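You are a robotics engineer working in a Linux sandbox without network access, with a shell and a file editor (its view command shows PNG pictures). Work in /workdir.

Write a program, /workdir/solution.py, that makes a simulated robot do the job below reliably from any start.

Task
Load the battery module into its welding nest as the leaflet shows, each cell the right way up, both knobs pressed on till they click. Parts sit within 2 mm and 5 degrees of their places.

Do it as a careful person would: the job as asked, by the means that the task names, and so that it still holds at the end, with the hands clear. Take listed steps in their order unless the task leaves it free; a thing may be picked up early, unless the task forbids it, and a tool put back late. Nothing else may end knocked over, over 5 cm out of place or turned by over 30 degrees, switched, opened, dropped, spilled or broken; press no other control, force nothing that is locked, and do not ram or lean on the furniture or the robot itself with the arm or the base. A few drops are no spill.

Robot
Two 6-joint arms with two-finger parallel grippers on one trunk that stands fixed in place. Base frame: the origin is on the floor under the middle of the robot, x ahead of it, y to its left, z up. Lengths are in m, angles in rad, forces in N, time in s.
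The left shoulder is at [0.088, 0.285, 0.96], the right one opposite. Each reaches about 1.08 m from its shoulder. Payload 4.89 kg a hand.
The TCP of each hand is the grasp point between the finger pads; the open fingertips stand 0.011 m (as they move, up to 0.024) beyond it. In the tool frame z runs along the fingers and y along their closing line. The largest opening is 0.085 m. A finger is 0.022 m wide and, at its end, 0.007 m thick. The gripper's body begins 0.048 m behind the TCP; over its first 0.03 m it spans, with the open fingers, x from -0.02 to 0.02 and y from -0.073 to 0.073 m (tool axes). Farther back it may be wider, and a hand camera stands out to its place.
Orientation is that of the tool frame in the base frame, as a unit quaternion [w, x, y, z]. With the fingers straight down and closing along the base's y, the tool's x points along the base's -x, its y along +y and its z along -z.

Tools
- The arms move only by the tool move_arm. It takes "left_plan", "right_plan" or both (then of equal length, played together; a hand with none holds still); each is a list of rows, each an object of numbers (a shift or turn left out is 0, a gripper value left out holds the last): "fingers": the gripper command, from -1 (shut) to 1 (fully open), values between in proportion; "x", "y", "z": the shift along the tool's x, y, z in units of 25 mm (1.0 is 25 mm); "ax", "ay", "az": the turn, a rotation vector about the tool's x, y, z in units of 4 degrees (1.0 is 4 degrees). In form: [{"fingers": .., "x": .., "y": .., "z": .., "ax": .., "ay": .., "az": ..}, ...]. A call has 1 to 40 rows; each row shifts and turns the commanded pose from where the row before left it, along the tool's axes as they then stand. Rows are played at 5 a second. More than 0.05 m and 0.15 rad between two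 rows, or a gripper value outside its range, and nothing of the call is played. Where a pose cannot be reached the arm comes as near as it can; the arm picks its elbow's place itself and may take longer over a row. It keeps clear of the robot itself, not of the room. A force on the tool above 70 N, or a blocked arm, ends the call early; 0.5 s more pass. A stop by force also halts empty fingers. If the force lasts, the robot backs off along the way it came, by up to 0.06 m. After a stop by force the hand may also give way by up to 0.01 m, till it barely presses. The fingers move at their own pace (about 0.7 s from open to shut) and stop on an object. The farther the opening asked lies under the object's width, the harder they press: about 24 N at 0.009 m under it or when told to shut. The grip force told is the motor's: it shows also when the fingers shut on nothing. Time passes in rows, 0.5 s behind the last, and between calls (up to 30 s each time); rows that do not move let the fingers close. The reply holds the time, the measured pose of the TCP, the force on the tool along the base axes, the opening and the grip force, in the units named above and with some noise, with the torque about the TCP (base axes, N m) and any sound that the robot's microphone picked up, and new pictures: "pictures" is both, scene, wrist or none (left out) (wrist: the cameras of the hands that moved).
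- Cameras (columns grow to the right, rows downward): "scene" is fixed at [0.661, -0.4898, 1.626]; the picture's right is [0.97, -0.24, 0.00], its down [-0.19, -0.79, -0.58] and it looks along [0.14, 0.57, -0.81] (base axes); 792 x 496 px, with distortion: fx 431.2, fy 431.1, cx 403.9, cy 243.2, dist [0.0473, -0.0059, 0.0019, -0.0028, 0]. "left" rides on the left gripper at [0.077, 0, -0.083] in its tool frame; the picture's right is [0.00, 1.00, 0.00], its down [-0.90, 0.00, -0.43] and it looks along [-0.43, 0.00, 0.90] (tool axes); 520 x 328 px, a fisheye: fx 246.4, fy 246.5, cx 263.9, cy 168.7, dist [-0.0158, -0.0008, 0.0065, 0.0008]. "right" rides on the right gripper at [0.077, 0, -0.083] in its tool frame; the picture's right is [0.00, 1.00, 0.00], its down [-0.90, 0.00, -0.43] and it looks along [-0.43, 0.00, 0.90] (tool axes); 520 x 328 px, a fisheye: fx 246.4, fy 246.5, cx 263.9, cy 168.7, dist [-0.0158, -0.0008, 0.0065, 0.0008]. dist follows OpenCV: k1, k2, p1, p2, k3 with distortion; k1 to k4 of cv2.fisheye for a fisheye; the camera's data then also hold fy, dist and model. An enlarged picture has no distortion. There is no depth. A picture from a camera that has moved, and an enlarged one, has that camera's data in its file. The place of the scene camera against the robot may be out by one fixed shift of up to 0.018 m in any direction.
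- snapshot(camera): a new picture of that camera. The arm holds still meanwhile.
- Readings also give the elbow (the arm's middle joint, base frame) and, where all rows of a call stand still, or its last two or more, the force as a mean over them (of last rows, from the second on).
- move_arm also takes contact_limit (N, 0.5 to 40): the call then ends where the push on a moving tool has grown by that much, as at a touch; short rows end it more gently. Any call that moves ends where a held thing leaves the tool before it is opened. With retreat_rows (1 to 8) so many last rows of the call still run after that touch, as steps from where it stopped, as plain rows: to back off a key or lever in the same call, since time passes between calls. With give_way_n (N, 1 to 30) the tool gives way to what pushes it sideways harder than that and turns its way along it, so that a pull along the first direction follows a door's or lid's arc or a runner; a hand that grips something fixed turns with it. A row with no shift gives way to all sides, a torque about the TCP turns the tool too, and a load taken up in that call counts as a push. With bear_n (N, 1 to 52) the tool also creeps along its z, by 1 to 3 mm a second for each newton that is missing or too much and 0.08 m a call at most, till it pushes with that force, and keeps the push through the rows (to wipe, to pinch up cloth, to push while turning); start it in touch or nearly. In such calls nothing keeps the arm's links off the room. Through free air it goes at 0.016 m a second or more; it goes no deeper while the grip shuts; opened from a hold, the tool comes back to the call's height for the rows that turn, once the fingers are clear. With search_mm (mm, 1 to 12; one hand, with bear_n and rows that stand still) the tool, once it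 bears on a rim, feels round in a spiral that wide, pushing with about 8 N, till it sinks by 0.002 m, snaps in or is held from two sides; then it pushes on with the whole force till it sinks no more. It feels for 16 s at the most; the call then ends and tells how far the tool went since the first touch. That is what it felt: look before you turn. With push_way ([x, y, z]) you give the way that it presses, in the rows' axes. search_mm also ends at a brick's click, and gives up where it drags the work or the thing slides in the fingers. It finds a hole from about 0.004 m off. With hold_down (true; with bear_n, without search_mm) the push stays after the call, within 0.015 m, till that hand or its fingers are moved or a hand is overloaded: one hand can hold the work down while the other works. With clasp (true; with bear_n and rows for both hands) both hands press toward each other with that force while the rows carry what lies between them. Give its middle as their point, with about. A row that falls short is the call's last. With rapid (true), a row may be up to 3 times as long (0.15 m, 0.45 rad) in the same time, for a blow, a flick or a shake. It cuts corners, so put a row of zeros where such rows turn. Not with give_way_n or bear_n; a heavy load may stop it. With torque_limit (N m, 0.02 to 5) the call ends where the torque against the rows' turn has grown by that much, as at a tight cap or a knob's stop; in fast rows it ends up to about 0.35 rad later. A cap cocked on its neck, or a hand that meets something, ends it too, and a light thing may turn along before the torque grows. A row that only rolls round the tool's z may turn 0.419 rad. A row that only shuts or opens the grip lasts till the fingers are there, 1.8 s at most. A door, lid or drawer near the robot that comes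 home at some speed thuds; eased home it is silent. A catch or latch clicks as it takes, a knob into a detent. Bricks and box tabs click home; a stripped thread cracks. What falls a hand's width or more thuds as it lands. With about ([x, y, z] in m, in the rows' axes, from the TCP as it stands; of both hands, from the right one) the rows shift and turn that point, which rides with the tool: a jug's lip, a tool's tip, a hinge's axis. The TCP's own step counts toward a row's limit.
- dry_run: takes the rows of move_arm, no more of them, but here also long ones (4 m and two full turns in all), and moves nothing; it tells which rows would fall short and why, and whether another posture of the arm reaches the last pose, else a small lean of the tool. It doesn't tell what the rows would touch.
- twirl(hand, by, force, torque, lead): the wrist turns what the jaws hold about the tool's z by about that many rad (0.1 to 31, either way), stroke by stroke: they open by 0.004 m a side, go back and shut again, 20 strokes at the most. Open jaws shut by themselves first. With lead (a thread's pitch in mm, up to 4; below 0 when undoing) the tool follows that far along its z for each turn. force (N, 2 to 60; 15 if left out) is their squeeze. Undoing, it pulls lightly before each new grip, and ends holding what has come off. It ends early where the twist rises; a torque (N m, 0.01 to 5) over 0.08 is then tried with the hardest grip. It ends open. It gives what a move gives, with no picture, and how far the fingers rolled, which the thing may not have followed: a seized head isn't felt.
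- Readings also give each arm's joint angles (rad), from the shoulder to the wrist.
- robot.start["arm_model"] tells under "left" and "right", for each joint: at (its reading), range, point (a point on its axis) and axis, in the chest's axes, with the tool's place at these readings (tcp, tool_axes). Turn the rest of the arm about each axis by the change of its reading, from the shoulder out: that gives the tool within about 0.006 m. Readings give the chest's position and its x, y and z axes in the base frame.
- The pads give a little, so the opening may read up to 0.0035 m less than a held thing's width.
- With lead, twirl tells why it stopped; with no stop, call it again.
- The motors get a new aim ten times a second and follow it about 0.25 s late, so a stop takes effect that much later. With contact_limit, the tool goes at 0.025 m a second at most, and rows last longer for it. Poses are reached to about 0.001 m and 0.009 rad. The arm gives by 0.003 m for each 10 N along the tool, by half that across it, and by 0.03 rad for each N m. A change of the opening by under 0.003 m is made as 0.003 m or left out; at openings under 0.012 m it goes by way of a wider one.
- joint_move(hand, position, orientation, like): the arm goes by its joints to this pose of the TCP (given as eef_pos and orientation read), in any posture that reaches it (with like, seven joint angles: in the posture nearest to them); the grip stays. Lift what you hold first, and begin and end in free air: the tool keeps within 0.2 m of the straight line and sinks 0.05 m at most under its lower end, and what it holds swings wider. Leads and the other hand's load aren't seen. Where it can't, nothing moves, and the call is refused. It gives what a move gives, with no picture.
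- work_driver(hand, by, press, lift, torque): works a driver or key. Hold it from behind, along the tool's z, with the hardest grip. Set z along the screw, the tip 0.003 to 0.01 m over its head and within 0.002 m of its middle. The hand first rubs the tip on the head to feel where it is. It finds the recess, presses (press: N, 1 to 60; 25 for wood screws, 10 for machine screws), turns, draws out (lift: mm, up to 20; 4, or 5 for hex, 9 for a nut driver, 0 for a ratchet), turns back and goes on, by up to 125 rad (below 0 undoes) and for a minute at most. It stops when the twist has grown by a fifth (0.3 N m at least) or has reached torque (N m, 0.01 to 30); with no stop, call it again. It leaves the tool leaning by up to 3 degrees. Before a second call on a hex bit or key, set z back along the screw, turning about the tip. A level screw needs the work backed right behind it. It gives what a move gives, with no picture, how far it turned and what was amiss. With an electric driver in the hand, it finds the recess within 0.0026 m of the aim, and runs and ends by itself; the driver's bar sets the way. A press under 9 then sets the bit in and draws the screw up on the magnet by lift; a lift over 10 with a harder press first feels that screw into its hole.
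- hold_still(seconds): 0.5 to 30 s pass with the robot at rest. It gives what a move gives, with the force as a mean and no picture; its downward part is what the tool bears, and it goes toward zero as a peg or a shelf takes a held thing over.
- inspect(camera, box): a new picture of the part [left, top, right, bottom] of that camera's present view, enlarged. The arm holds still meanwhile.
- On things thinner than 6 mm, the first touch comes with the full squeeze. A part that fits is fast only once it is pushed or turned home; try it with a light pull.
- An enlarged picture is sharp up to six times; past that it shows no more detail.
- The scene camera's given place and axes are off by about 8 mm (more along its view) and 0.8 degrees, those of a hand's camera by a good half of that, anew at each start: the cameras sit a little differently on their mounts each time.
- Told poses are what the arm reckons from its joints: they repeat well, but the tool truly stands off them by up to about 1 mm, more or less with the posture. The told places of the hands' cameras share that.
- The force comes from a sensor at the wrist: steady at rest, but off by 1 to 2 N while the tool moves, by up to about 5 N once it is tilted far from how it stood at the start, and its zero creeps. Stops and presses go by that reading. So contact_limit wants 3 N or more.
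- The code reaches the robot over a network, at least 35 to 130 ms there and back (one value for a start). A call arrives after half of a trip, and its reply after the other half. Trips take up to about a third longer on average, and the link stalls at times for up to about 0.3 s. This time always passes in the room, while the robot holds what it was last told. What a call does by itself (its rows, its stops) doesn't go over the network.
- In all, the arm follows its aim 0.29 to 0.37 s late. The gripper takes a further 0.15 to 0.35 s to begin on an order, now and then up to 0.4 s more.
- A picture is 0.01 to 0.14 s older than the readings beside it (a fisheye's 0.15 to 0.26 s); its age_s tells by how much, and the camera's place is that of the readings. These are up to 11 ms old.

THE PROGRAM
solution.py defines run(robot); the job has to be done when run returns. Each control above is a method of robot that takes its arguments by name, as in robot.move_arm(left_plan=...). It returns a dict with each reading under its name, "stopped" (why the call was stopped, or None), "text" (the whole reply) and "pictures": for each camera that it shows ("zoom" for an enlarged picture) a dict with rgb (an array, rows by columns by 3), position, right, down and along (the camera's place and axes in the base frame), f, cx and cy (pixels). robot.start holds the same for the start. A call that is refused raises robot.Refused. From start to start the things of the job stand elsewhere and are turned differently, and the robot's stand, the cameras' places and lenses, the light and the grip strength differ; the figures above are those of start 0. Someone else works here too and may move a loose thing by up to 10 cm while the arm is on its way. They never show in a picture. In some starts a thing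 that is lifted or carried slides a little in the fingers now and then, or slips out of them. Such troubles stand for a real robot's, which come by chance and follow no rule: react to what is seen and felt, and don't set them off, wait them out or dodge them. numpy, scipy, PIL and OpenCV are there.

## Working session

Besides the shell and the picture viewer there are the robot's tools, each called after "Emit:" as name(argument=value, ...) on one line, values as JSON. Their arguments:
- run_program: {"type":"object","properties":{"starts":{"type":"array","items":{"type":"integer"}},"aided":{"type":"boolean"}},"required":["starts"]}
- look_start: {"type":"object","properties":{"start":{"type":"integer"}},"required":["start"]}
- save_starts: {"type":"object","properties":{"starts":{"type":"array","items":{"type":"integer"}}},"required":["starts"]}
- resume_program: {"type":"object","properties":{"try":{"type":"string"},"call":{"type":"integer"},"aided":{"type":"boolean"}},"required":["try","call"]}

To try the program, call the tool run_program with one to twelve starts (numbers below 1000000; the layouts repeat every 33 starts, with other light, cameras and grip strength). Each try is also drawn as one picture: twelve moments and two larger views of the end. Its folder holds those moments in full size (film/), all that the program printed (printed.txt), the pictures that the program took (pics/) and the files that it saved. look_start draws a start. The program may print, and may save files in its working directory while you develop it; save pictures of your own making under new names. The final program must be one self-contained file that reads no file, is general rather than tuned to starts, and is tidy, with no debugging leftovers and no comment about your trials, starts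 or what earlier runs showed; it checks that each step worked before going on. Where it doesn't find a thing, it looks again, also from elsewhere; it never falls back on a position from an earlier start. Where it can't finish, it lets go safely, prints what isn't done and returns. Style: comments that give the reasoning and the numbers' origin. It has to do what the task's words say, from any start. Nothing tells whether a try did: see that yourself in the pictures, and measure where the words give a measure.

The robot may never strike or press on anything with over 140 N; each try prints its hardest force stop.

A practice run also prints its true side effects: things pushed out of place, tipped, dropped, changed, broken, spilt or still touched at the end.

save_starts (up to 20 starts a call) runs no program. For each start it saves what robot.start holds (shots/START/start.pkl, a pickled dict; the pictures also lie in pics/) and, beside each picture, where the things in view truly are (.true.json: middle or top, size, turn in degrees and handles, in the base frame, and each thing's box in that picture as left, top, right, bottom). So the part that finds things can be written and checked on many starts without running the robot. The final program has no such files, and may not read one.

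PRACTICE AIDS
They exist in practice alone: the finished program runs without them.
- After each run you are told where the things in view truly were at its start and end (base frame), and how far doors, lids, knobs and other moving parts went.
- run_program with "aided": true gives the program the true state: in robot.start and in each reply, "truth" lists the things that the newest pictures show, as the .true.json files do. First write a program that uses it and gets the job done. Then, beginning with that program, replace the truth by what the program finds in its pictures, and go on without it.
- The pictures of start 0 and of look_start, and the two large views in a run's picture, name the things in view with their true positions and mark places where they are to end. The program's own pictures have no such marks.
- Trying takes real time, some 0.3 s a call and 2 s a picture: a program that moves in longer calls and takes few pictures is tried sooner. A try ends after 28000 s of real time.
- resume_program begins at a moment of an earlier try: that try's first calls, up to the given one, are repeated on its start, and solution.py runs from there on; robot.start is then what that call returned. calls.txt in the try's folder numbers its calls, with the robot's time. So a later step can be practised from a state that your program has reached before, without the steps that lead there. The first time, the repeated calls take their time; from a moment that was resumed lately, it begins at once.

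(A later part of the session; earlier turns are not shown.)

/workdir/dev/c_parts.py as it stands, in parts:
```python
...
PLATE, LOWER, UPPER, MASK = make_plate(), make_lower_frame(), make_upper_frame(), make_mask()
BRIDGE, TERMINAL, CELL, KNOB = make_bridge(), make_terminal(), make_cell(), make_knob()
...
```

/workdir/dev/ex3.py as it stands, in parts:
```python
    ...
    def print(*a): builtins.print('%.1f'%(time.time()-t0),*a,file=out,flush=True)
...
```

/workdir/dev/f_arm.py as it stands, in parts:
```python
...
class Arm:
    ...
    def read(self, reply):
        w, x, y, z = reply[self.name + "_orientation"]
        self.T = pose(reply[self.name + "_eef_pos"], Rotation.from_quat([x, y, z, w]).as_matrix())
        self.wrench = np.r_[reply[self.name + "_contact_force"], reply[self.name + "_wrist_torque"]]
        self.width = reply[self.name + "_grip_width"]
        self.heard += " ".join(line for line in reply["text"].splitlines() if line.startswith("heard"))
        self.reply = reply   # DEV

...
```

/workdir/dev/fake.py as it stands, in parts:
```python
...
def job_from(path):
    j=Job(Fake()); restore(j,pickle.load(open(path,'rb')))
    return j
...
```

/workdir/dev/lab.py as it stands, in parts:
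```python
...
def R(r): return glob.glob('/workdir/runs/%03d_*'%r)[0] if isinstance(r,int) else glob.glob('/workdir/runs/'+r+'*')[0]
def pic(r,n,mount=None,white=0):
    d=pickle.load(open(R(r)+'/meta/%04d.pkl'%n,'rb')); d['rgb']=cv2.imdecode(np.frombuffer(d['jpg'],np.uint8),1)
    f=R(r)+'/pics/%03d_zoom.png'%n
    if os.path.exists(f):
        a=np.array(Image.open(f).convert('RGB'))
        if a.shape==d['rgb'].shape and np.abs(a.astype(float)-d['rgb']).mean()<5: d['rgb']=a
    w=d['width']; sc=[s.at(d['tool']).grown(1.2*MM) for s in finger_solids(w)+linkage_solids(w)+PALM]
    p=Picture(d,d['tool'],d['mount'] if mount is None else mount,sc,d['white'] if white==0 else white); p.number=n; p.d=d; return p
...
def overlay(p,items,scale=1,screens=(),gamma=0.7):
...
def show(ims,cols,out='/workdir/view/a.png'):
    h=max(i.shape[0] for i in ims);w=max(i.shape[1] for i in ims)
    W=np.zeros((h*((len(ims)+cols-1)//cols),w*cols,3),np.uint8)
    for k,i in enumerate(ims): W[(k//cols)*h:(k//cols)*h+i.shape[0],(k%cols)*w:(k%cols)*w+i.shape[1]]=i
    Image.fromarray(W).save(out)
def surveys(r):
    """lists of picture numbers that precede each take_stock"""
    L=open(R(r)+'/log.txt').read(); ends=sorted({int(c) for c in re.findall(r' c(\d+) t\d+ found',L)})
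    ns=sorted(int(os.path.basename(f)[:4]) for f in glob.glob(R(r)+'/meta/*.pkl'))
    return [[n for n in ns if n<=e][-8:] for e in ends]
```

Emit:
run_program(starts=[50,51,52,54,55,56,57,58,59,60,61,63])

```text
start 50: the program ran to its end; ended at 74 s after 41 calls; force stops 0; side effects: none; picture: runs/020_start50/film.png
truly, at the start (base frame, m): insulating plate middle [0.732, -0.31, 0.752], turned -91.0 degrees; lower cell frame middle [0.942, -0.144, 0.769], turned -90.0 degrees; upper cell frame middle [0.807, -0.307, 0.758], turned -90.0 degrees; battery cell middle [0.828, 0.339, 0.775], turned -90.0 degrees; battery cell middle [1.005, 0.319, 0.775], turned 28.0 degrees; battery cell middle [0.828, 0.287, 0.775], turned -90.0 degrees; battery cell middle [1.011, 0.17, 0.775], turned 136.0 degrees; battery cell middle [0.828, 0.235, 0.775], turned -90.0 degrees; battery cell middle [0.946, 0.256, 0.775], turned -36.0 degrees; battery cell middle [0.828, 0.183, 0.775], turned -90.0 degrees; battery cell middle [0.93, 0.133, 0.775], turned 79.0 degrees; battery cell middle [0.825, 0.087, 0.775], turned -123.0 degrees; battery cell middle [0.882, 0.131, 0.775], turned -90.0 degrees; bridge bus bar middle [0.675, 0.011, 0.746], turned -154.0 degrees; bridge bus bar middle [0.933, 0.047, 0.746], turned 118.0 degrees; terminal bus bar middle [0.635, -0.096, 0.746], turned 165.0 degrees
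truly, at the end (base frame, m): insulating plate middle [0.732, -0.31, 0.752], turned -91.0 degrees; lower cell frame middle [0.942, -0.144, 0.769], turned -90.0 degrees; upper cell frame middle [0.807, -0.307, 0.758], turned -90.0 degrees; battery cell middle [0.828, 0.339, 0.775], turned -90.0 degrees; battery cell middle [1.005, 0.319, 0.775], turned 28.0 degrees; battery cell middle [0.828, 0.287, 0.775], turned -90.0 degrees; battery cell middle [1.011, 0.17, 0.775], turned 136.0 degrees; battery cell middle [0.828, 0.235, 0.775], turned -90.0 degrees; battery cell middle [0.946, 0.256, 0.775], turned -36.0 degrees; battery cell middle [0.828, 0.183, 0.775], turned -90.0 degrees; battery cell middle [0.93, 0.133, 0.775], turned 79.0 degrees; battery cell middle [0.825, 0.087, 0.775], turned -123.0 degrees; battery cell middle [0.882, 0.131, 0.775], turned -90.0 degrees; bridge bus bar middle [0.675, 0.011, 0.746], turned -154.0 degrees; bridge bus bar middle [0.933, 0.047, 0.746], turned 118.0 degrees; terminal bus bar middle [0.635, -0.096, 0.746], turned 165.0 degrees

start 51: the program ran to its end; ended at 74 s after 41 calls; force stops 0; side effects: none; picture: runs/020_start51/film.png
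truly, at the start (base frame, m): insulating plate middle [0.735, -0.26, 0.752], turned -90.0 degrees; lower cell frame middle [0.929, -0.379, 0.775], turned 83.0 degrees; upper cell frame middle [0.812, -0.259, 0.758], turned -92.0 degrees; battery cell middle [0.844, 0.424, 0.775], turned 121.0 degrees; battery cell middle [1.024, 0.328, 0.775], turned 164.0 degrees; battery cell middle [0.828, 0.337, 0.775], turned -90.0 degrees; battery cell middle [0.963, 0.298, 0.775], turned 97.0 degrees; battery cell middle [0.828, 0.285, 0.775], turned -90.0 degrees; battery cell middle [0.882, 0.285, 0.775], turned -90.0 degrees; battery cell middle [0.828, 0.233, 0.775], turned -90.0 degrees; battery cell middle [0.882, 0.233, 0.775], turned -90.0 degrees; battery cell middle [0.69, 0.082, 0.775], turned 31.0 degrees; battery cell middle [0.882, 0.181, 0.775], turned -90.0 degrees; bridge bus bar middle [0.93, -0.052, 0.746], turned 30.0 degrees; bridge bus bar middle [0.755, 0.028, 0.746], turned -171.0 degrees; terminal bus bar middle [0.718, 0.137, 0.746], turned -108.0 degrees
truly, at the end (base frame, m): insulating plate middle [0.735, -0.26, 0.752], turned -90.0 degrees; lower cell frame middle [0.929, -0.379, 0.775], turned 83.0 degrees; upper cell frame middle [0.812, -0.259, 0.758], turned -92.0 degrees; battery cell middle [0.844, 0.424, 0.775], turned 121.0 degrees; battery cell middle [1.024, 0.328, 0.775], turned 164.0 degrees; battery cell middle [0.828, 0.337, 0.775], turned -90.0 degrees; battery cell middle [0.963, 0.298, 0.775], turned 97.0 degrees; battery cell middle [0.828, 0.285, 0.775], turned -90.0 degrees; battery cell middle [0.882, 0.285, 0.775], turned -90.0 degrees; battery cell middle [0.828, 0.233, 0.775], turned -90.0 degrees; battery cell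 middle [0.882, 0.233, 0.775], turned -90.0 degrees; battery cell middle [0.69, 0.082, 0.775], turned 31.0 degrees; battery cell middle [0.882, 0.181, 0.775], turned -90.0 degrees; bridge bus bar middle [0.93, -0.052, 0.746], turned 30.0 degrees; bridge bus bar middle [0.755, 0.028, 0.746], turned -171.0 degrees; terminal bus bar middle [0.718, 0.137, 0.746], turned -108.0 degrees

start 52: the program ran to its end; ended at 137 s after 59 calls; force stops 0; side effects: none; picture: runs/020_start52/film.png
truly, at the start (base frame, m): insulating plate middle [0.735, -0.31, 0.752], turned -90.0 degrees; lower cell frame middle [0.628, -0.286, 0.769], turned 81.0 degrees; upper cell frame middle [0.823, -0.344, 0.758], turned -100.0 degrees; battery cell middle [0.828, 0.339, 0.775], turned -90.0 degrees; battery cell middle [0.951, 0.32, 0.775], turned -25.0 degrees; battery cell middle [0.828, 0.287, 0.775], turned -90.0 degrees; battery cell middle [0.924, 0.271, 0.775], turned -34.0 degrees; battery cell middle [0.828, 0.235, 0.775], turned -90.0 degrees; battery cell middle [0.882, 0.235, 0.775], turned -90.0 degrees; battery cell middle [0.828, 0.183, 0.775], turned -90.0 degrees; battery cell middle [0.882, 0.183, 0.775], turned -90.0 degrees; battery cell middle [0.783, 0.116, 0.775], turned -125.0 degrees; battery cell middle [0.882, 0.131, 0.775], turned -90.0 degrees; bridge bus bar middle [0.746, -0.025, 0.746], turned 68.0 degrees; bridge bus bar middle [0.942, -0.196, 0.746], turned -31.0 degrees; terminal bus bar middle [0.934, -0.071, 0.746], turned 127.0 degrees
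truly, at the end (base frame, m): insulating plate middle [0.735, -0.31, 0.752], turned -90.0 degrees; lower cell frame middle [0.628, -0.286, 0.769], turned 81.0 degrees; upper cell frame middle [0.823, -0.344, 0.758], turned -100.0 degrees; battery cell middle [0.828, 0.339, 0.775], turned -90.0 degrees; battery cell middle [0.951, 0.32, 0.775], turned -25.0 degrees; battery cell middle [0.828, 0.287, 0.775], turned -90.0 degrees; battery cell middle [0.924, 0.271, 0.775], turned -34.0 degrees; battery cell middle [0.828, 0.235, 0.775], turned -90.0 degrees; battery cell middle [0.882, 0.235, 0.775], turned -90.0 degrees; battery cell middle [0.828, 0.183, 0.775], turned -90.0 degrees; battery cell middle [0.882, 0.183, 0.775], turned -90.0 degrees; battery cell middle [0.783, 0.116, 0.775], turned -125.0 degrees; battery cell middle [0.882, 0.131, 0.775], turned -90.0 degrees; bridge bus bar middle [0.746, -0.025, 0.746], turned 68.0 degrees; bridge bus bar middle [0.942, -0.196, 0.746], turned -31.0 degrees; terminal bus bar middle [0.934, -0.071, 0.746], turned 127.0 degrees

start 54: the program ran to its end; ended at 72 s after 41 calls; force stops 0; side effects: none; picture: runs/020_start54/film.png
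truly, at the start (base frame, m): insulating plate middle [0.746, -0.376, 0.752], turned -92.0 degrees; lower cell frame middle [0.933, -0.433, 0.779], turned -113.0 degrees; upper cell frame middle [0.826, -0.41, 0.758], turned -90.0 degrees; battery cell middle [0.699, 0.233, 0.775], turned -90.0 degrees; battery cell middle [0.962, 0.236, 0.775], turned -106.0 degrees; battery cell middle [0.828, 0.187, 0.775], turned -90.0 degrees; battery cell middle [0.882, 0.187, 0.775], turned -90.0 degrees; battery cell middle [0.828, 0.135, 0.775], turned -90.0 degrees; battery cell middle [0.95, 0.12, 0.775], turned 180.0 degrees; battery cell middle [0.828, 0.083, 0.775], turned -90.0 degrees; battery cell middle [0.882, 0.083, 0.775], turned -90.0 degrees; battery cell middle [0.776, 0.013, 0.775], turned -178.0 degrees; battery cell middle [0.882, 0.031, 0.775], turned -90.0 degrees; bridge bus bar middle [0.64, -0.392, 0.746], turned 142.0 degrees; bridge bus bar middle [0.974, -0.186, 0.746], turned 26.0 degrees; terminal bus bar middle [0.835, -0.285, 0.746], turned -97.0 degrees
truly, at the end (base frame, m): insulating plate middle [0.746, -0.376, 0.752], turned -92.0 degrees; lower cell frame middle [0.933, -0.433, 0.779], turned -113.0 degrees; upper cell frame middle [0.826, -0.41, 0.758], turned -90.0 degrees; battery cell middle [0.699, 0.233, 0.775], turned -90.0 degrees; battery cell middle [0.962, 0.236, 0.775], turned -106.0 degrees; battery cell middle [0.828, 0.187, 0.775], turned -90.0 degrees; battery cell middle [0.882, 0.187, 0.775], turned -90.0 degrees; battery cell middle [0.828, 0.135, 0.775], turned -90.0 degrees; battery cell middle [0.95, 0.12, 0.775], turned 180.0 degrees; battery cell middle [0.828, 0.083, 0.775], turned -90.0 degrees; battery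 cell middle [0.882, 0.083, 0.775], turned -90.0 degrees; battery cell middle [0.776, 0.013, 0.775], turned -178.0 degrees; battery cell middle [0.882, 0.031, 0.775], turned -90.0 degrees; bridge bus bar middle [0.64, -0.392, 0.746], turned 142.0 degrees; bridge bus bar middle [0.974, -0.186, 0.746], turned 26.0 degrees; terminal bus bar middle [0.835, -0.285, 0.746], turned -97.0 degrees

start 55: the program ran to its end; ended at 72 s after 41 calls; force stops 0; side effects: none; picture: runs/020_start55/film.png
truly, at the start (base frame, m): insulating plate middle [0.797, -0.31, 0.752], turned -88.0 degrees; lower cell frame middle [1.086, -0.352, 0.769], turned -100.0 degrees; upper cell frame middle [0.876, -0.31, 0.758], turned -90.0 degrees; battery cell middle [0.878, 0.339, 0.775], turned -90.0 degrees; battery cell middle [0.845, 0.463, 0.775], turned 93.0 degrees; battery cell middle [0.878, 0.287, 0.775], turned -90.0 degrees; battery cell middle [0.932, 0.287, 0.775], turned -90.0 degrees; battery cell middle [0.878, 0.235, 0.775], turned -90.0 degrees; battery cell middle [0.932, 0.235, 0.775], turned -90.0 degrees; battery cell middle [0.878, 0.183, 0.775], turned -90.0 degrees; battery cell middle [0.932, 0.183, 0.775], turned -90.0 degrees; battery cell middle [0.878, 0.131, 0.775], turned -90.0 degrees; battery cell middle [0.932, 0.131, 0.775], turned -90.0 degrees; bridge bus bar middle [1.016, 0.146, 0.746], turned 46.0 degrees; bridge bus bar middle [0.787, -0.013, 0.746], turned -73.0 degrees; terminal bus bar middle [0.659, 0.003, 0.746], turned -24.0 degrees
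truly, at the end (base frame, m): insulating plate middle [0.797, -0.31, 0.752], turned -88.0 degrees; lower cell frame middle [1.086, -0.352, 0.769], turned -100.0 degrees; upper cell frame middle [0.876, -0.31, 0.758], turned -90.0 degrees; battery cell middle [0.878, 0.339, 0.775], turned -90.0 degrees; battery cell middle [0.845, 0.463, 0.775], turned 93.0 degrees; battery cell middle [0.878, 0.287, 0.775], turned -90.0 degrees; battery cell middle [0.932, 0.287, 0.775], turned -90.0 degrees; battery cell middle [0.878, 0.235, 0.775], turned -90.0 degrees; battery cell middle [0.932, 0.235, 0.775], turned -90.0 degrees; battery cell middle [0.878, 0.183, 0.775], turned -90.0 degrees; battery cell middle [0.932, 0.183, 0.775], turned -90.0 degrees; battery cell middle [0.878, 0.131, 0.775], turned -90.0 degrees; battery cell middle [0.932, 0.131, 0.775], turned -90.0 degrees; bridge bus bar middle [1.016, 0.146, 0.746], turned 46.0 degrees; bridge bus bar middle [0.787, -0.013, 0.746], turned -73.0 degrees; terminal bus bar middle [0.659, 0.003, 0.746], turned -24.0 degrees

start 56: the program ran to its end; ended at 73 s after 41 calls; force stops 0; side effects: none; picture: runs/020_start56/film.png
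truly, at the start (base frame, m): insulating plate middle [0.735, -0.36, 0.752], turned -90.0 degrees; lower cell frame middle [1.035, -0.388, 0.775], turned 14.0 degrees; upper cell frame middle [0.826, -0.368, 0.758], turned -86.0 degrees; battery cell middle [0.828, 0.289, 0.775], turned -90.0 degrees; battery cell middle [0.888, 0.333, 0.775], turned -52.0 degrees; battery cell middle [0.828, 0.237, 0.775], turned -90.0 degrees; battery cell middle [0.882, 0.237, 0.775], turned -90.0 degrees; battery cell middle [0.828, 0.185, 0.775], turned -90.0 degrees; battery cell middle [0.882, 0.185, 0.775], turned -90.0 degrees; battery cell middle [0.828, 0.133, 0.775], turned -90.0 degrees; battery cell middle [0.882, 0.133, 0.775], turned -90.0 degrees; battery cell middle [0.828, 0.081, 0.775], turned -90.0 degrees; battery cell middle [0.882, 0.081, 0.775], turned -90.0 degrees; bridge bus bar middle [0.922, -0.029, 0.746], turned 109.0 degrees; bridge bus bar middle [0.633, -0.368, 0.746], turned 71.0 degrees; terminal bus bar middle [0.747, 0.032, 0.746], turned 49.0 degrees
truly, at the end (base frame, m): insulating plate middle [0.735, -0.36, 0.752], turned -90.0 degrees; lower cell frame middle [1.035, -0.388, 0.775], turned 14.0 degrees; upper cell frame middle [0.826, -0.368, 0.758], turned -86.0 degrees; battery cell middle [0.828, 0.289, 0.775], turned -90.0 degrees; battery cell middle [0.888, 0.333, 0.775], turned -52.0 degrees; battery cell middle [0.828, 0.237, 0.775], turned -90.0 degrees; battery cell middle [0.882, 0.237, 0.775], turned -90.0 degrees; battery cell middle [0.828, 0.185, 0.775], turned -90.0 degrees; battery cell middle [0.882, 0.185, 0.775], turned -90.0 degrees; battery cell middle [0.828, 0.133, 0.775], turned -90.0 degrees; battery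 cell middle [0.882, 0.133, 0.775], turned -90.0 degrees; battery cell middle [0.828, 0.081, 0.775], turned -90.0 degrees; battery cell middle [0.882, 0.081, 0.775], turned -90.0 degrees; bridge bus bar middle [0.922, -0.029, 0.746], turned 109.0 degrees; bridge bus bar middle [0.633, -0.368, 0.746], turned 71.0 degrees; terminal bus bar middle [0.747, 0.032, 0.746], turned 49.0 degrees

start 57: the program ran to its end; ended at 76 s after 41 calls; force stops 0; side effects: none; picture: runs/020_start57/film.png
truly, at the start (base frame, m): insulating plate middle [0.735, -0.31, 0.752], turned -90.0 degrees; lower cell frame middle [0.903, -0.269, 0.779], turned -98.0 degrees; upper cell frame middle [0.639, -0.336, 0.748], turned 96.0 degrees; battery cell middle [0.828, 0.339, 0.775], turned -90.0 degrees; battery cell middle [1.008, 0.207, 0.775], turned 5.0 degrees; battery cell middle [0.828, 0.287, 0.775], turned -90.0 degrees; battery cell middle [0.882, 0.287, 0.775], turned -90.0 degrees; battery cell middle [0.828, 0.235, 0.775], turned -90.0 degrees; battery cell middle [0.882, 0.235, 0.775], turned -90.0 degrees; battery cell middle [0.828, 0.183, 0.775], turned -90.0 degrees; battery cell middle [0.882, 0.183, 0.775], turned -90.0 degrees; battery cell middle [0.806, 0.081, 0.775], turned -81.0 degrees; battery cell middle [0.882, 0.131, 0.775], turned -90.0 degrees; bridge bus bar middle [0.651, -0.029, 0.746], turned -84.0 degrees; bridge bus bar middle [0.93, -0.027, 0.746], turned -15.0 degrees; terminal bus bar middle [0.952, -0.177, 0.746], turned -170.0 degrees
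truly, at the end (base frame, m): insulating plate middle [0.735, -0.31, 0.752], turned -90.0 degrees; lower cell frame middle [0.903, -0.269, 0.779], turned -98.0 degrees; upper cell frame middle [0.639, -0.336, 0.748], turned 96.0 degrees; battery cell middle [0.828, 0.339, 0.775], turned -90.0 degrees; battery cell middle [1.008, 0.207, 0.775], turned 5.0 degrees; battery cell middle [0.828, 0.287, 0.775], turned -90.0 degrees; battery cell middle [0.882, 0.287, 0.775], turned -90.0 degrees; battery cell middle [0.828, 0.235, 0.775], turned -90.0 degrees; battery cell middle [0.882, 0.235, 0.775], turned -90.0 degrees; battery cell middle [0.828, 0.183, 0.775], turned -90.0 degrees; battery cell middle [0.882, 0.183, 0.775], turned -90.0 degrees; battery cell middle [0.806, 0.081, 0.775], turned -81.0 degrees; battery cell middle [0.882, 0.131, 0.775], turned -90.0 degrees; bridge bus bar middle [0.651, -0.029, 0.746], turned -84.0 degrees; bridge bus bar middle [0.93, -0.027, 0.746], turned -15.0 degrees; terminal bus bar middle [0.952, -0.177, 0.746], turned -170.0 degrees

start 58: the program ran to its end; ended at 89 s after 41 calls; force stops 0; side effects: none; picture: runs/020_start58/film.png
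truly, at the start (base frame, m): insulating plate middle [0.691, -0.345, 0.752], turned -93.0 degrees; lower cell frame middle [1.057, -0.32, 0.769], turned 106.0 degrees; upper cell frame middle [0.873, -0.263, 0.758], turned -84.0 degrees; battery cell middle [0.828, 0.339, 0.775], turned -90.0 degrees; battery cell middle [0.739, 0.345, 0.775], turned -29.0 degrees; battery cell middle [0.828, 0.287, 0.775], turned -90.0 degrees; battery cell middle [0.882, 0.287, 0.775], turned -90.0 degrees; battery cell middle [0.828, 0.235, 0.775], turned -90.0 degrees; battery cell middle [0.882, 0.235, 0.775], turned -90.0 degrees; battery cell middle [0.828, 0.183, 0.775], turned -90.0 degrees; battery cell middle [0.916, 0.17, 0.775], turned -56.0 degrees; battery cell middle [0.794, 0.131, 0.775], turned -152.0 degrees; battery cell middle [0.882, 0.131, 0.775], turned -90.0 degrees; bridge bus bar middle [0.93, -0.009, 0.746], turned 151.0 degrees; bridge bus bar middle [0.692, 0.057, 0.746], turned 9.0 degrees; terminal bus bar middle [0.668, -0.052, 0.746], turned -35.0 degrees
truly, at the end (base frame, m): insulating plate middle [0.691, -0.345, 0.752], turned -93.0 degrees; lower cell frame middle [1.057, -0.32, 0.769], turned 106.0 degrees; upper cell frame middle [0.873, -0.263, 0.758], turned -84.0 degrees; battery cell middle [0.828, 0.339, 0.775], turned -90.0 degrees; battery cell middle [0.739, 0.345, 0.775], turned -29.0 degrees; battery cell middle [0.828, 0.287, 0.775], turned -90.0 degrees; battery cell middle [0.882, 0.287, 0.775], turned -90.0 degrees; battery cell middle [0.828, 0.235, 0.775], turned -90.0 degrees; battery cell middle [0.882, 0.235, 0.775], turned -90.0 degrees; battery cell middle [0.828, 0.183, 0.775], turned -90.0 degrees; battery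 cell middle [0.916, 0.17, 0.775], turned -56.0 degrees; battery cell middle [0.794, 0.131, 0.775], turned -152.0 degrees; battery cell middle [0.882, 0.131, 0.775], turned -90.0 degrees; bridge bus bar middle [0.93, -0.009, 0.746], turned 151.0 degrees; bridge bus bar middle [0.692, 0.057, 0.746], turned 9.0 degrees; terminal bus bar middle [0.668, -0.052, 0.746], turned -35.0 degrees

start 59: the program ran to its end; ended at 73 s after 41 calls; force stops 0; side effects: none; picture: runs/020_start59/film.png
truly, at the start (base frame, m): insulating plate middle [0.735, -0.31, 0.752], turned -90.0 degrees; lower cell frame middle [1.106, -0.327, 0.769], turned -143.0 degrees; upper cell frame middle [0.891, -0.292, 0.758], turned -86.0 degrees; battery cell middle [0.828, 0.339, 0.775], turned -90.0 degrees; battery cell middle [0.992, 0.263, 0.775], turned -156.0 degrees; battery cell middle [0.828, 0.287, 0.775], turned -90.0 degrees; battery cell middle [0.882, 0.287, 0.775], turned -90.0 degrees; battery cell middle [0.828, 0.235, 0.775], turned -90.0 degrees; battery cell middle [0.882, 0.235, 0.775], turned -90.0 degrees; battery cell middle [0.828, 0.183, 0.775], turned -90.0 degrees; battery cell middle [0.882, 0.183, 0.775], turned -90.0 degrees; battery cell middle [0.775, 0.076, 0.775], turned -80.0 degrees; battery cell middle [0.882, 0.131, 0.775], turned -90.0 degrees; bridge bus bar middle [0.731, 0.015, 0.746], turned -104.0 degrees; bridge bus bar middle [0.645, -0.33, 0.746], turned -175.0 degrees; terminal bus bar middle [0.933, 0.081, 0.746], turned 3.0 degrees
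truly, at the end (base frame, m): insulating plate middle [0.735, -0.31, 0.752], turned -90.0 degrees; lower cell frame middle [1.106, -0.327, 0.769], turned -143.0 degrees; upper cell frame middle [0.891, -0.292, 0.758], turned -86.0 degrees; battery cell middle [0.828, 0.339, 0.775], turned -90.0 degrees; battery cell middle [0.992, 0.263, 0.775], turned -156.0 degrees; battery cell middle [0.828, 0.287, 0.775], turned -90.0 degrees; battery cell middle [0.882, 0.287, 0.775], turned -90.0 degrees; battery cell middle [0.828, 0.235, 0.775], turned -90.0 degrees; battery cell middle [0.882, 0.235, 0.775], turned -90.0 degrees; battery cell middle [0.828, 0.183, 0.775], turned -90.0 degrees; battery cell middle [0.882, 0.183, 0.775], turned -90.0 degrees; battery cell middle [0.775, 0.076, 0.775], turned -80.0 degrees; battery cell middle [0.882, 0.131, 0.775], turned -90.0 degrees; bridge bus bar middle [0.731, 0.015, 0.746], turned -104.0 degrees; bridge bus bar middle [0.645, -0.33, 0.746], turned -175.0 degrees; terminal bus bar middle [0.933, 0.081, 0.746], turned 3.0 degrees

start 60: the program ran to its end; ended at 74 s after 41 calls; force stops 0; side effects: none; picture: runs/020_start60/film.png
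truly, at the start (base frame, m): insulating plate middle [0.71, -0.329, 0.752], turned -87.0 degrees; lower cell frame middle [1.029, -0.329, 0.774], turned 59.0 degrees; upper cell frame middle [0.85, -0.301, 0.758], turned 90.0 degrees; battery cell middle [0.828, 0.339, 0.775], turned -90.0 degrees; battery cell middle [0.914, 0.367, 0.775], turned -64.0 degrees; battery cell middle [0.828, 0.287, 0.775], turned -90.0 degrees; battery cell middle [0.882, 0.287, 0.775], turned -90.0 degrees; battery cell middle [0.828, 0.235, 0.775], turned -90.0 degrees; battery cell middle [0.882, 0.235, 0.775], turned -90.0 degrees; battery cell middle [0.828, 0.183, 0.775], turned -90.0 degrees; battery cell middle [0.882, 0.183, 0.775], turned -90.0 degrees; battery cell middle [0.831, 0.086, 0.775], turned 109.0 degrees; battery cell middle [0.882, 0.131, 0.775], turned -90.0 degrees; bridge bus bar middle [0.639, -0.088, 0.746], turned -132.0 degrees; bridge bus bar middle [0.654, 0.019, 0.746], turned 57.0 degrees; terminal bus bar middle [0.93, -0.038, 0.746], turned -180.0 degrees
truly, at the end (base frame, m): insulating plate middle [0.71, -0.329, 0.752], turned -87.0 degrees; lower cell frame middle [1.029, -0.329, 0.774], turned 59.0 degrees; upper cell frame middle [0.85, -0.301, 0.758], turned 90.0 degrees; battery cell middle [0.828, 0.339, 0.775], turned -90.0 degrees; battery cell middle [0.914, 0.367, 0.775], turned -64.0 degrees; battery cell middle [0.828, 0.287, 0.775], turned -90.0 degrees; battery cell middle [0.882, 0.287, 0.775], turned -90.0 degrees; battery cell middle [0.828, 0.235, 0.775], turned -90.0 degrees; battery cell middle [0.882, 0.235, 0.775], turned -90.0 degrees; battery cell middle [0.828, 0.183, 0.775], turned -90.0 degrees; battery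 cell middle [0.882, 0.183, 0.775], turned -90.0 degrees; battery cell middle [0.831, 0.086, 0.775], turned 109.0 degrees; battery cell middle [0.882, 0.131, 0.775], turned -90.0 degrees; bridge bus bar middle [0.639, -0.088, 0.746], turned -132.0 degrees; bridge bus bar middle [0.654, 0.019, 0.746], turned 57.0 degrees; terminal bus bar middle [0.93, -0.038, 0.746], turned -180.0 degrees

start 61: the program ran to its end; ended at 75 s after 41 calls; force stops 0; side effects: none; picture: runs/020_start61/film.png
truly, at the start (base frame, m): insulating plate middle [0.745, -0.26, 0.752], turned -88.0 degrees; lower cell frame middle [1.05, -0.325, 0.769], turned -146.0 degrees; upper cell frame middle [0.826, -0.26, 0.758], turned -90.0 degrees; battery cell middle [0.795, 0.412, 0.775], turned -38.0 degrees; battery cell middle [0.956, 0.282, 0.775], turned -154.0 degrees; battery cell middle [0.828, 0.337, 0.775], turned -90.0 degrees; battery cell middle [0.882, 0.337, 0.775], turned -90.0 degrees; battery cell middle [0.828, 0.285, 0.775], turned -90.0 degrees; battery cell middle [0.882, 0.285, 0.775], turned -90.0 degrees; battery cell middle [0.828, 0.233, 0.775], turned -90.0 degrees; battery cell middle [0.882, 0.233, 0.775], turned -90.0 degrees; battery cell middle [0.785, 0.182, 0.775], turned 57.0 degrees; battery cell middle [0.882, 0.181, 0.775], turned -90.0 degrees; bridge bus bar middle [0.661, -0.07, 0.746], turned -42.0 degrees; bridge bus bar middle [0.917, -0.014, 0.746], turned 31.0 degrees; terminal bus bar middle [0.719, 0.067, 0.746], turned -32.0 degrees
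truly, at the end (base frame, m): insulating plate middle [0.745, -0.26, 0.752], turned -88.0 degrees; lower cell frame middle [1.05, -0.325, 0.769], turned -146.0 degrees; upper cell frame middle [0.826, -0.26, 0.758], turned -90.0 degrees; battery cell middle [0.795, 0.412, 0.775], turned -38.0 degrees; battery cell middle [0.956, 0.282, 0.775], turned -154.0 degrees; battery cell middle [0.828, 0.337, 0.775], turned -90.0 degrees; battery cell middle [0.882, 0.337, 0.775], turned -90.0 degrees; battery cell middle [0.828, 0.285, 0.775], turned -90.0 degrees; battery cell middle [0.882, 0.285, 0.775], turned -90.0 degrees; battery cell middle [0.828, 0.233, 0.775], turned -90.0 degrees; battery cell middle [0.882, 0.233, 0.775], turned -90.0 degrees; battery cell middle [0.785, 0.182, 0.775], turned 57.0 degrees; battery cell middle [0.882, 0.181, 0.775], turned -90.0 degrees; bridge bus bar middle [0.661, -0.07, 0.746], turned -42.0 degrees; bridge bus bar middle [0.917, -0.014, 0.746], turned 31.0 degrees; terminal bus bar middle [0.719, 0.067, 0.746], turned -32.0 degrees

start 63: the program ran to its end; ended at 76 s after 41 calls; force stops 0; side effects: none; picture: runs/020_start63/film.png
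truly, at the start (base frame, m): insulating plate middle [0.742, -0.294, 0.752], turned -90.0 degrees; lower cell frame middle [0.949, -0.14, 0.769], turned 98.0 degrees; upper cell frame middle [0.859, -0.429, 0.754], turned 110.0 degrees; battery cell middle [0.794, 0.34, 0.775], turned 170.0 degrees; battery cell middle [0.784, 0.435, 0.775], turned 12.0 degrees; battery cell middle [0.828, 0.287, 0.775], turned -90.0 degrees; battery cell middle [0.882, 0.287, 0.775], turned -90.0 degrees; battery cell middle [0.828, 0.235, 0.775], turned -90.0 degrees; battery cell middle [0.882, 0.235, 0.775], turned -90.0 degrees; battery cell middle [0.828, 0.183, 0.775], turned -90.0 degrees; battery cell middle [0.882, 0.183, 0.775], turned -90.0 degrees; battery cell middle [0.783, 0.126, 0.775], turned -48.0 degrees; battery cell middle [0.858, 0.081, 0.775], turned 89.0 degrees; bridge bus bar middle [0.877, -0.189, 0.746], turned -8.0 degrees; bridge bus bar middle [0.632, -0.327, 0.746], turned 1.0 degrees; terminal bus bar middle [0.706, 0.042, 0.746], turned 10.0 degrees
truly, at the end (base frame, m): insulating plate middle [0.742, -0.294, 0.752], turned -90.0 degrees; lower cell frame middle [0.949, -0.14, 0.769], turned 98.0 degrees; upper cell frame middle [0.859, -0.429, 0.754], turned 110.0 degrees; battery cell middle [0.794, 0.34, 0.775], turned 170.0 degrees; battery cell middle [0.784, 0.435, 0.775], turned 12.0 degrees; battery cell middle [0.828, 0.287, 0.775], turned -90.0 degrees; battery cell middle [0.882, 0.287, 0.775], turned -90.0 degrees; battery cell middle [0.828, 0.235, 0.775], turned -90.0 degrees; battery cell middle [0.882, 0.235, 0.775], turned -90.0 degrees; battery cell middle [0.828, 0.183, 0.775], turned -90.0 degrees; battery cell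 middle [0.882, 0.183, 0.775], turned -90.0 degrees; battery cell middle [0.783, 0.126, 0.775], turned -48.0 degrees; battery cell middle [0.858, 0.081, 0.775], turned 89.0 degrees; bridge bus bar middle [0.877, -0.189, 0.746], turned -8.0 degrees; bridge bus bar middle [0.632, -0.327, 0.746], turned 1.0 degrees; terminal bus bar middle [0.706, 0.042, 0.746], turned 10.0 degrees
```

```bash
cd /workdir; export OPENBLAS_NUM_THREADS=1; python3 dev/cmp.py 020; (python3 dev/fake.py $(for n in 50 51 52 54 55 56; do ls runs/020_start$n/meta/*.state | tail -1; done) > /tmp/fa.txt 2>&1 &) ; python3 dev/fake.py $(for n in 57 58 59 60 61 63; do ls runs/020_start$n/meta/*.state | tail -1; done) > /tmp/fb.txt 2>&1; sleep 15; cat /tmp/fa.txt /tmp/fb.txt | cut -c1-190; grep found runs/020_start52/log.txt | cut -c1-120 | grep -v cell
```

```text
50 calls 0041.state worst 1.8 upper cell frame [] unsure: [('terminal bus bar', np.float32(0.06))] 
51 calls 0041.state worst 1.7 lower cell frame ['terminal bus bar yaw -180 sure 0.00'] unsure: [('terminal bus bar', 0.0)] 
52 calls 0059.state worst 2.3 bridge bus bar [] unsure: [] 
54 calls 0041.state worst 1.4 lower cell frame [] unsure: [] 
55 calls 0041.state worst 1.5 upper cell frame [] unsure: [] 
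56 calls 0041.state worst 2.1 terminal bus bar [] unsure: [] 
57 calls 0041.state worst 330.6 terminal bus bar ['upper cell frame yaw -180 sure 0.16', 'terminal bus bar yaw -94 sure 0.21'] unsure: [] 
58 calls 0041.state worst 2.8 upper cell frame [] unsure: [('upper cell frame', np.float32(0.09))] 
59 calls 0041.state worst 1.7 upper cell frame [] unsure: [] 
60 calls 0041.state worst 1.3 upper cell frame [] unsure: [] 
61 calls 0041.state worst 2.3 battery cell [] unsure: [] 
63 calls 0041.state worst 2.1 bridge bus bar [] unsure: [('terminal bus bar', 0.0)] 
== runs/020_start50/meta/0041.state
DETOUR bridge bus bar at insulating plate: (933.8 47.9 739.9) yaw 117.8 tilt 0.0 -> (716.0 -58.6 740.0) yaw 89.8 tilt 0.0 l G(-0 6 30) pitch -20 heading -152 open 18 gap 0.0 cost 0.64+2.06 |
19s
== runs/020_start51/meta/0041.state
DETOUR bridge bus bar at insulating plate: (929.0 -51.7 739.9) yaw 29.6 tilt 0.0 -> (676.0 10.2 740.0) yaw 89.9 tilt 0.0 l G(-0 -9 29) pitch 30 heading -60 open 18 gap 0.0 cost 1.44+1.79 || 
21s
== runs/020_start52/meta/0059.state
DETOUR terminal bus bar at insulating plate: (932.9 -70.8 740.0) yaw 126.8 tilt 0.0 -> (714.0 -99.6 740.0) yaw -90.2 tilt 0.0 r G(11 -5 29) pitch 20 heading 37 open 12 gap 0.0 cost 0.97+1.20
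22s
== runs/020_start54/meta/0041.state

16s
== runs/020_start55/meta/0041.state
DETOUR lower cell frame at lower cell frame: (1085.7 -351.7 740.1) yaw -100.1 tilt 0.0 -> (746.0 119.7 740.0) yaw -135.2 tilt 0.0 r G(85 -8 58) pitch 30 heading 20 open 33 gap 0.0 cost 4.44+
16s
== runs/020_start56/meta/0041.state
DETOUR bridge bus bar at insulating plate: (923.5 -30.5 739.9) yaw 108.4 tilt 0.0 -> (718.0 -91.0 740.0) yaw 89.9 tilt 0.0 r G(-0 6 30) pitch -20 heading -162 open 18 gap 0.0 cost 0.64+0.34 
15s
== runs/020_start57/meta/0041.state
DETOUR bridge bus bar at insulating plate: (928.7 -26.9 739.9) yaw 165.0 tilt 0.0 -> (714.0 39.7 740.0) yaw 89.9 tilt 0.0 r G(-0 6 30) pitch -20 heading -105 open 18 gap 0.0 cost 0.64+1.73 |
19s
== runs/020_start58/meta/0041.state
DETOUR bridge bus bar at insulating plate: (930.2 -8.9 739.9) yaw 150.7 tilt 0.0 -> (716.0 -160.0 740.0) yaw 89.7 tilt 0.0 r G(-0 -9 29) pitch 30 heading 61 open 18 gap 0.0 cost 1.44+0.63 ||
DETOUR lower cell frame at lower cell frame: (1057.2 -320.7 740.0) yaw -74.5 tilt 0.0 -> (736.0 -420.0 740.0) yaw -0.3 tilt 0.0 r G(78 9 58) pitch 30 heading 25 open 33 gap 0.0 cost 4.44+1.6
21s
== runs/020_start59/meta/0041.state
DETOUR terminal bus bar at insulating plate: (933.6 81.4 740.0) yaw 3.5 tilt 0.0 -> (716.0 -140.0 740.0) yaw -90.5 tilt 0.0 l G(1 -0 30) pitch -20 heading -177 open 36 gap 0.0 cost 1.14+0.70
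DETOUR lower cell frame at lower cell frame: (1107.5 -327.7 740.0) yaw -142.6 tilt 0.0 -> (636.0 20.0 740.0) yaw -90.5 tilt 0.0 r G(89 -3 58) pitch 30 heading 17 open 33 gap 0.0 cost 4.44+1.
23s
== runs/020_start60/meta/0041.state
DETOUR terminal bus bar at insulating plate: (929.1 -38.0 740.0) yaw -180.0 tilt 0.0 -> (716.0 -40.4 740.0) yaw -90.3 tilt 0.0 r G(13 0 30) pitch -20 heading -180 open 36 gap 0.0 cost 1.14+0
DETOUR lower cell frame at lower cell frame: (1024.5 -326.7 745.1) yaw -120.9 tilt 10.4 -> (736.0 -440.4 740.0) yaw -0.3 tilt 0.0 r G(83 -5 58) pitch -11 heading 178 open 33 gap 0.0 cost 3.6
20s
== runs/020_start61/meta/0041.state
DETOUR bridge bus bar at insulating plate: (915.0 -13.7 739.9) yaw 30.6 tilt 0.0 -> (716.0 -9.9 740.0) yaw 90.2 tilt 0.0 l G(-0 -6 30) pitch 20 heading -59 open 18 gap 0.0 cost 0.64+1.73 || 
DETOUR lower cell frame at lower cell frame: (1048.2 -324.5 739.9) yaw -145.4 tilt 0.0 -> (636.0 90.1 740.0) yaw 90.2 tilt 0.0 r G(-27 0 25) pitch 30 heading 35 open 68 gap 0.0 cost 1.77+0.9
17s
== runs/020_start63/meta/0041.state
DETOUR lower cell frame at insulating plate: (947.7 -139.8 740.1) yaw -81.4 tilt 0.0 -> (634.0 -40.0 740.0) yaw -89.6 tilt 0.0 r G(83 -5 58) pitch -20 heading -141 open 33 gap 0.0 cost 3.64+
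16s
  65 c28 t39 found nest (834.8 -40.6 755.0) yaw -90.0 tilt 0.0 score 0.81 merit 0.67 sure inf
  66 c28 t39 found leaflet (1040.9 64.9 743.0) yaw -98.2 tilt 60.6 score 1.00 merit 0.96 sure inf
  67 c28 t39 found insulating plate (733.1 -310.2 750.8) yaw -90.0 tilt 0.7 score 0.99 merit 0.99 sure inf
  85 c28 t39 found welding mask (693.9 311.7 739.6) yaw -169.7 tilt 0.4 score 0.80 merit 0.80 sure inf
  85 c28 t39 found rails (828.0 -310.5 739.8) yaw -0.1 tilt 0.0 score 0.95 merit 0.63
  88 c28 t39 found bridge bus bar (743.1 -26.2 739.9) yaw 68.0 tilt 0.0 score 1.00 merit 1.00 sure 0.16
  88 c28 t39 found bridge bus bar (941.7 -195.3 739.9) yaw 149.4 tilt 0.0 score 0.97 merit 0.97 sure 0.14
  89 c28 t39 found terminal bus bar (932.9 -70.8 740.0) yaw 126.8 tilt 0.0 score 1.00 merit 1.00 sure 0.17
  89 c28 t39 found knob (706.9 -151.9 740.0) yaw -0.0 tilt 0.0 score 1.00 merit 1.00 sure inf
  89 c28 t39 found knob (824.3 -183.4 740.0) yaw 0.0 tilt 0.1 score 0.81 merit 0.81 sure inf
 134 c46 t88 found insulating plate (733.1 -310.2 750.8) yaw -90.0 tilt 0.7 score 0.99 merit 0.99 sure inf
 159 c46 t88 found welding mask (694.3 311.4 739.2) yaw -169.6 tilt 0.6 score 0.81 merit 0.81 sure inf
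 164 c46 t88 found bridge bus bar (743.7 -25.3 740.0) yaw 67.8 tilt 0.0 score 1.00 merit 1.00 sure 0.17
 164 c46 t88 found bridge bus bar (941.7 -195.3 739.9) yaw 149.4 tilt 0.0 score 0.97 merit 0.97 sure 0.16
 165 c46 t88 found terminal bus bar (932.9 -70.8 740.0) yaw 126.8 tilt 0.0 score 1.00 merit 1.00 sure 0.17
 166 c46 t88 found knob (706.9 -151.9 740.0) yaw -0.0 tilt 0.0 score 1.00 merit 1.00 sure inf
 166 c46 t88 found knob (825.7 -183.3 740.0) yaw 0.0 tilt 0.0 score 0.74 merit 0.74 sure inf
```

```bash
cd /workdir; export OPENBLAS_NUM_THREADS=1; grep found runs/020_start57/log.txt | cut -c1-130 | grep -v "y cell"; grep found runs/020_start52/log.txt | cut -c1-120 | grep "frame"; cat > /tmp/q.py <<'E'
exec(open('/workdir/dev/lab.py').read())
r='020_start57'
j=job_from(R(r)+'/meta/0041.state')
ps=[pic(r,n) for n in surveys(r)[0]]
print([p.number for p in ps])
show([overlay(p,[(t.shape,t.T) for t in j.bench.things if t.shape in (UPPER,TERMINAL,BRIDGE,LOWER)],0.75) for p in ps[:4]],2)
E
python3 /tmp/q.py
```

```text
  63 c28 t38 found nest (833.8 -39.8 754.9) yaw -89.9 tilt 0.0 score 0.77 merit 0.77 sure inf
  65 c28 t38 found leaflet (1037.2 -68.9 742.6) yaw -93.6 tilt 60.6 score 0.97 merit 0.97 sure inf
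  66 c28 t38 found insulating plate (734.1 -309.3 750.1) yaw -90.0 tilt 0.4 score 0.99 merit 0.99 sure inf
  71 c28 t38 found upper cell frame (640.2 -360.8 739.4) yaw -83.6 tilt 2.9 score 0.73 merit 0.69 sure 0.16
  75 c28 t38 found lower cell frame (902.3 -270.0 747.2) yaw -97.9 tilt 0.4 score 0.81 merit 0.79 sure inf
  76 c28 t38 found welding mask (696.4 296.5 740.3) yaw -109.7 tilt 0.2 score 0.95 merit 0.95 sure inf
  76 c28 t38 found cell tray (854.4 236.0 739.7) yaw -89.9 tilt 0.0 score 0.95 merit 0.83
  77 c28 t38 found rails (828.9 -309.9 740.1) yaw -0.0 tilt 0.0 score 0.99 merit 0.72
  80 c28 t38 found bridge bus bar (649.6 -29.4 740.0) yaw 95.8 tilt 0.0 score 0.94 merit 0.94 sure 0.15
  80 c28 t38 found bridge bus bar (928.7 -26.9 739.9) yaw 165.0 tilt 0.0 score 0.92 merit 0.91 sure 0.17
  81 c28 t38 found terminal bus bar (631.3 -257.4 740.0) yaw 95.9 tilt 0.0 score 0.80 merit 0.80 sure 0.21
  81 c28 t38 found knob (689.4 -126.5 740.0) yaw 0.0 tilt 0.0 score 0.81 merit 0.81 sure inf
  81 c28 t38 found knob (716.0 -54.0 739.9) yaw -0.0 tilt 0.1 score 0.79 merit 0.79 sure inf
  68 c28 t39 found upper cell frame (822.3 -343.0 747.7) yaw -99.6 tilt 2.3 score 0.90 merit 0.85 sure 0.14
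 138 c46 t88 found upper cell frame (822.4 -343.0 750.2) yaw -99.5 tilt 0.6 score 0.91 merit 0.85 sure 0.17
 157 c46 t88 found lower cell frame (626.6 -285.9 740.1) yaw -99.4 tilt 0.2 score 0.62 merit 0.61 sure inf
[13, 15, 17, 19, 22, 24, 26, 28]
```

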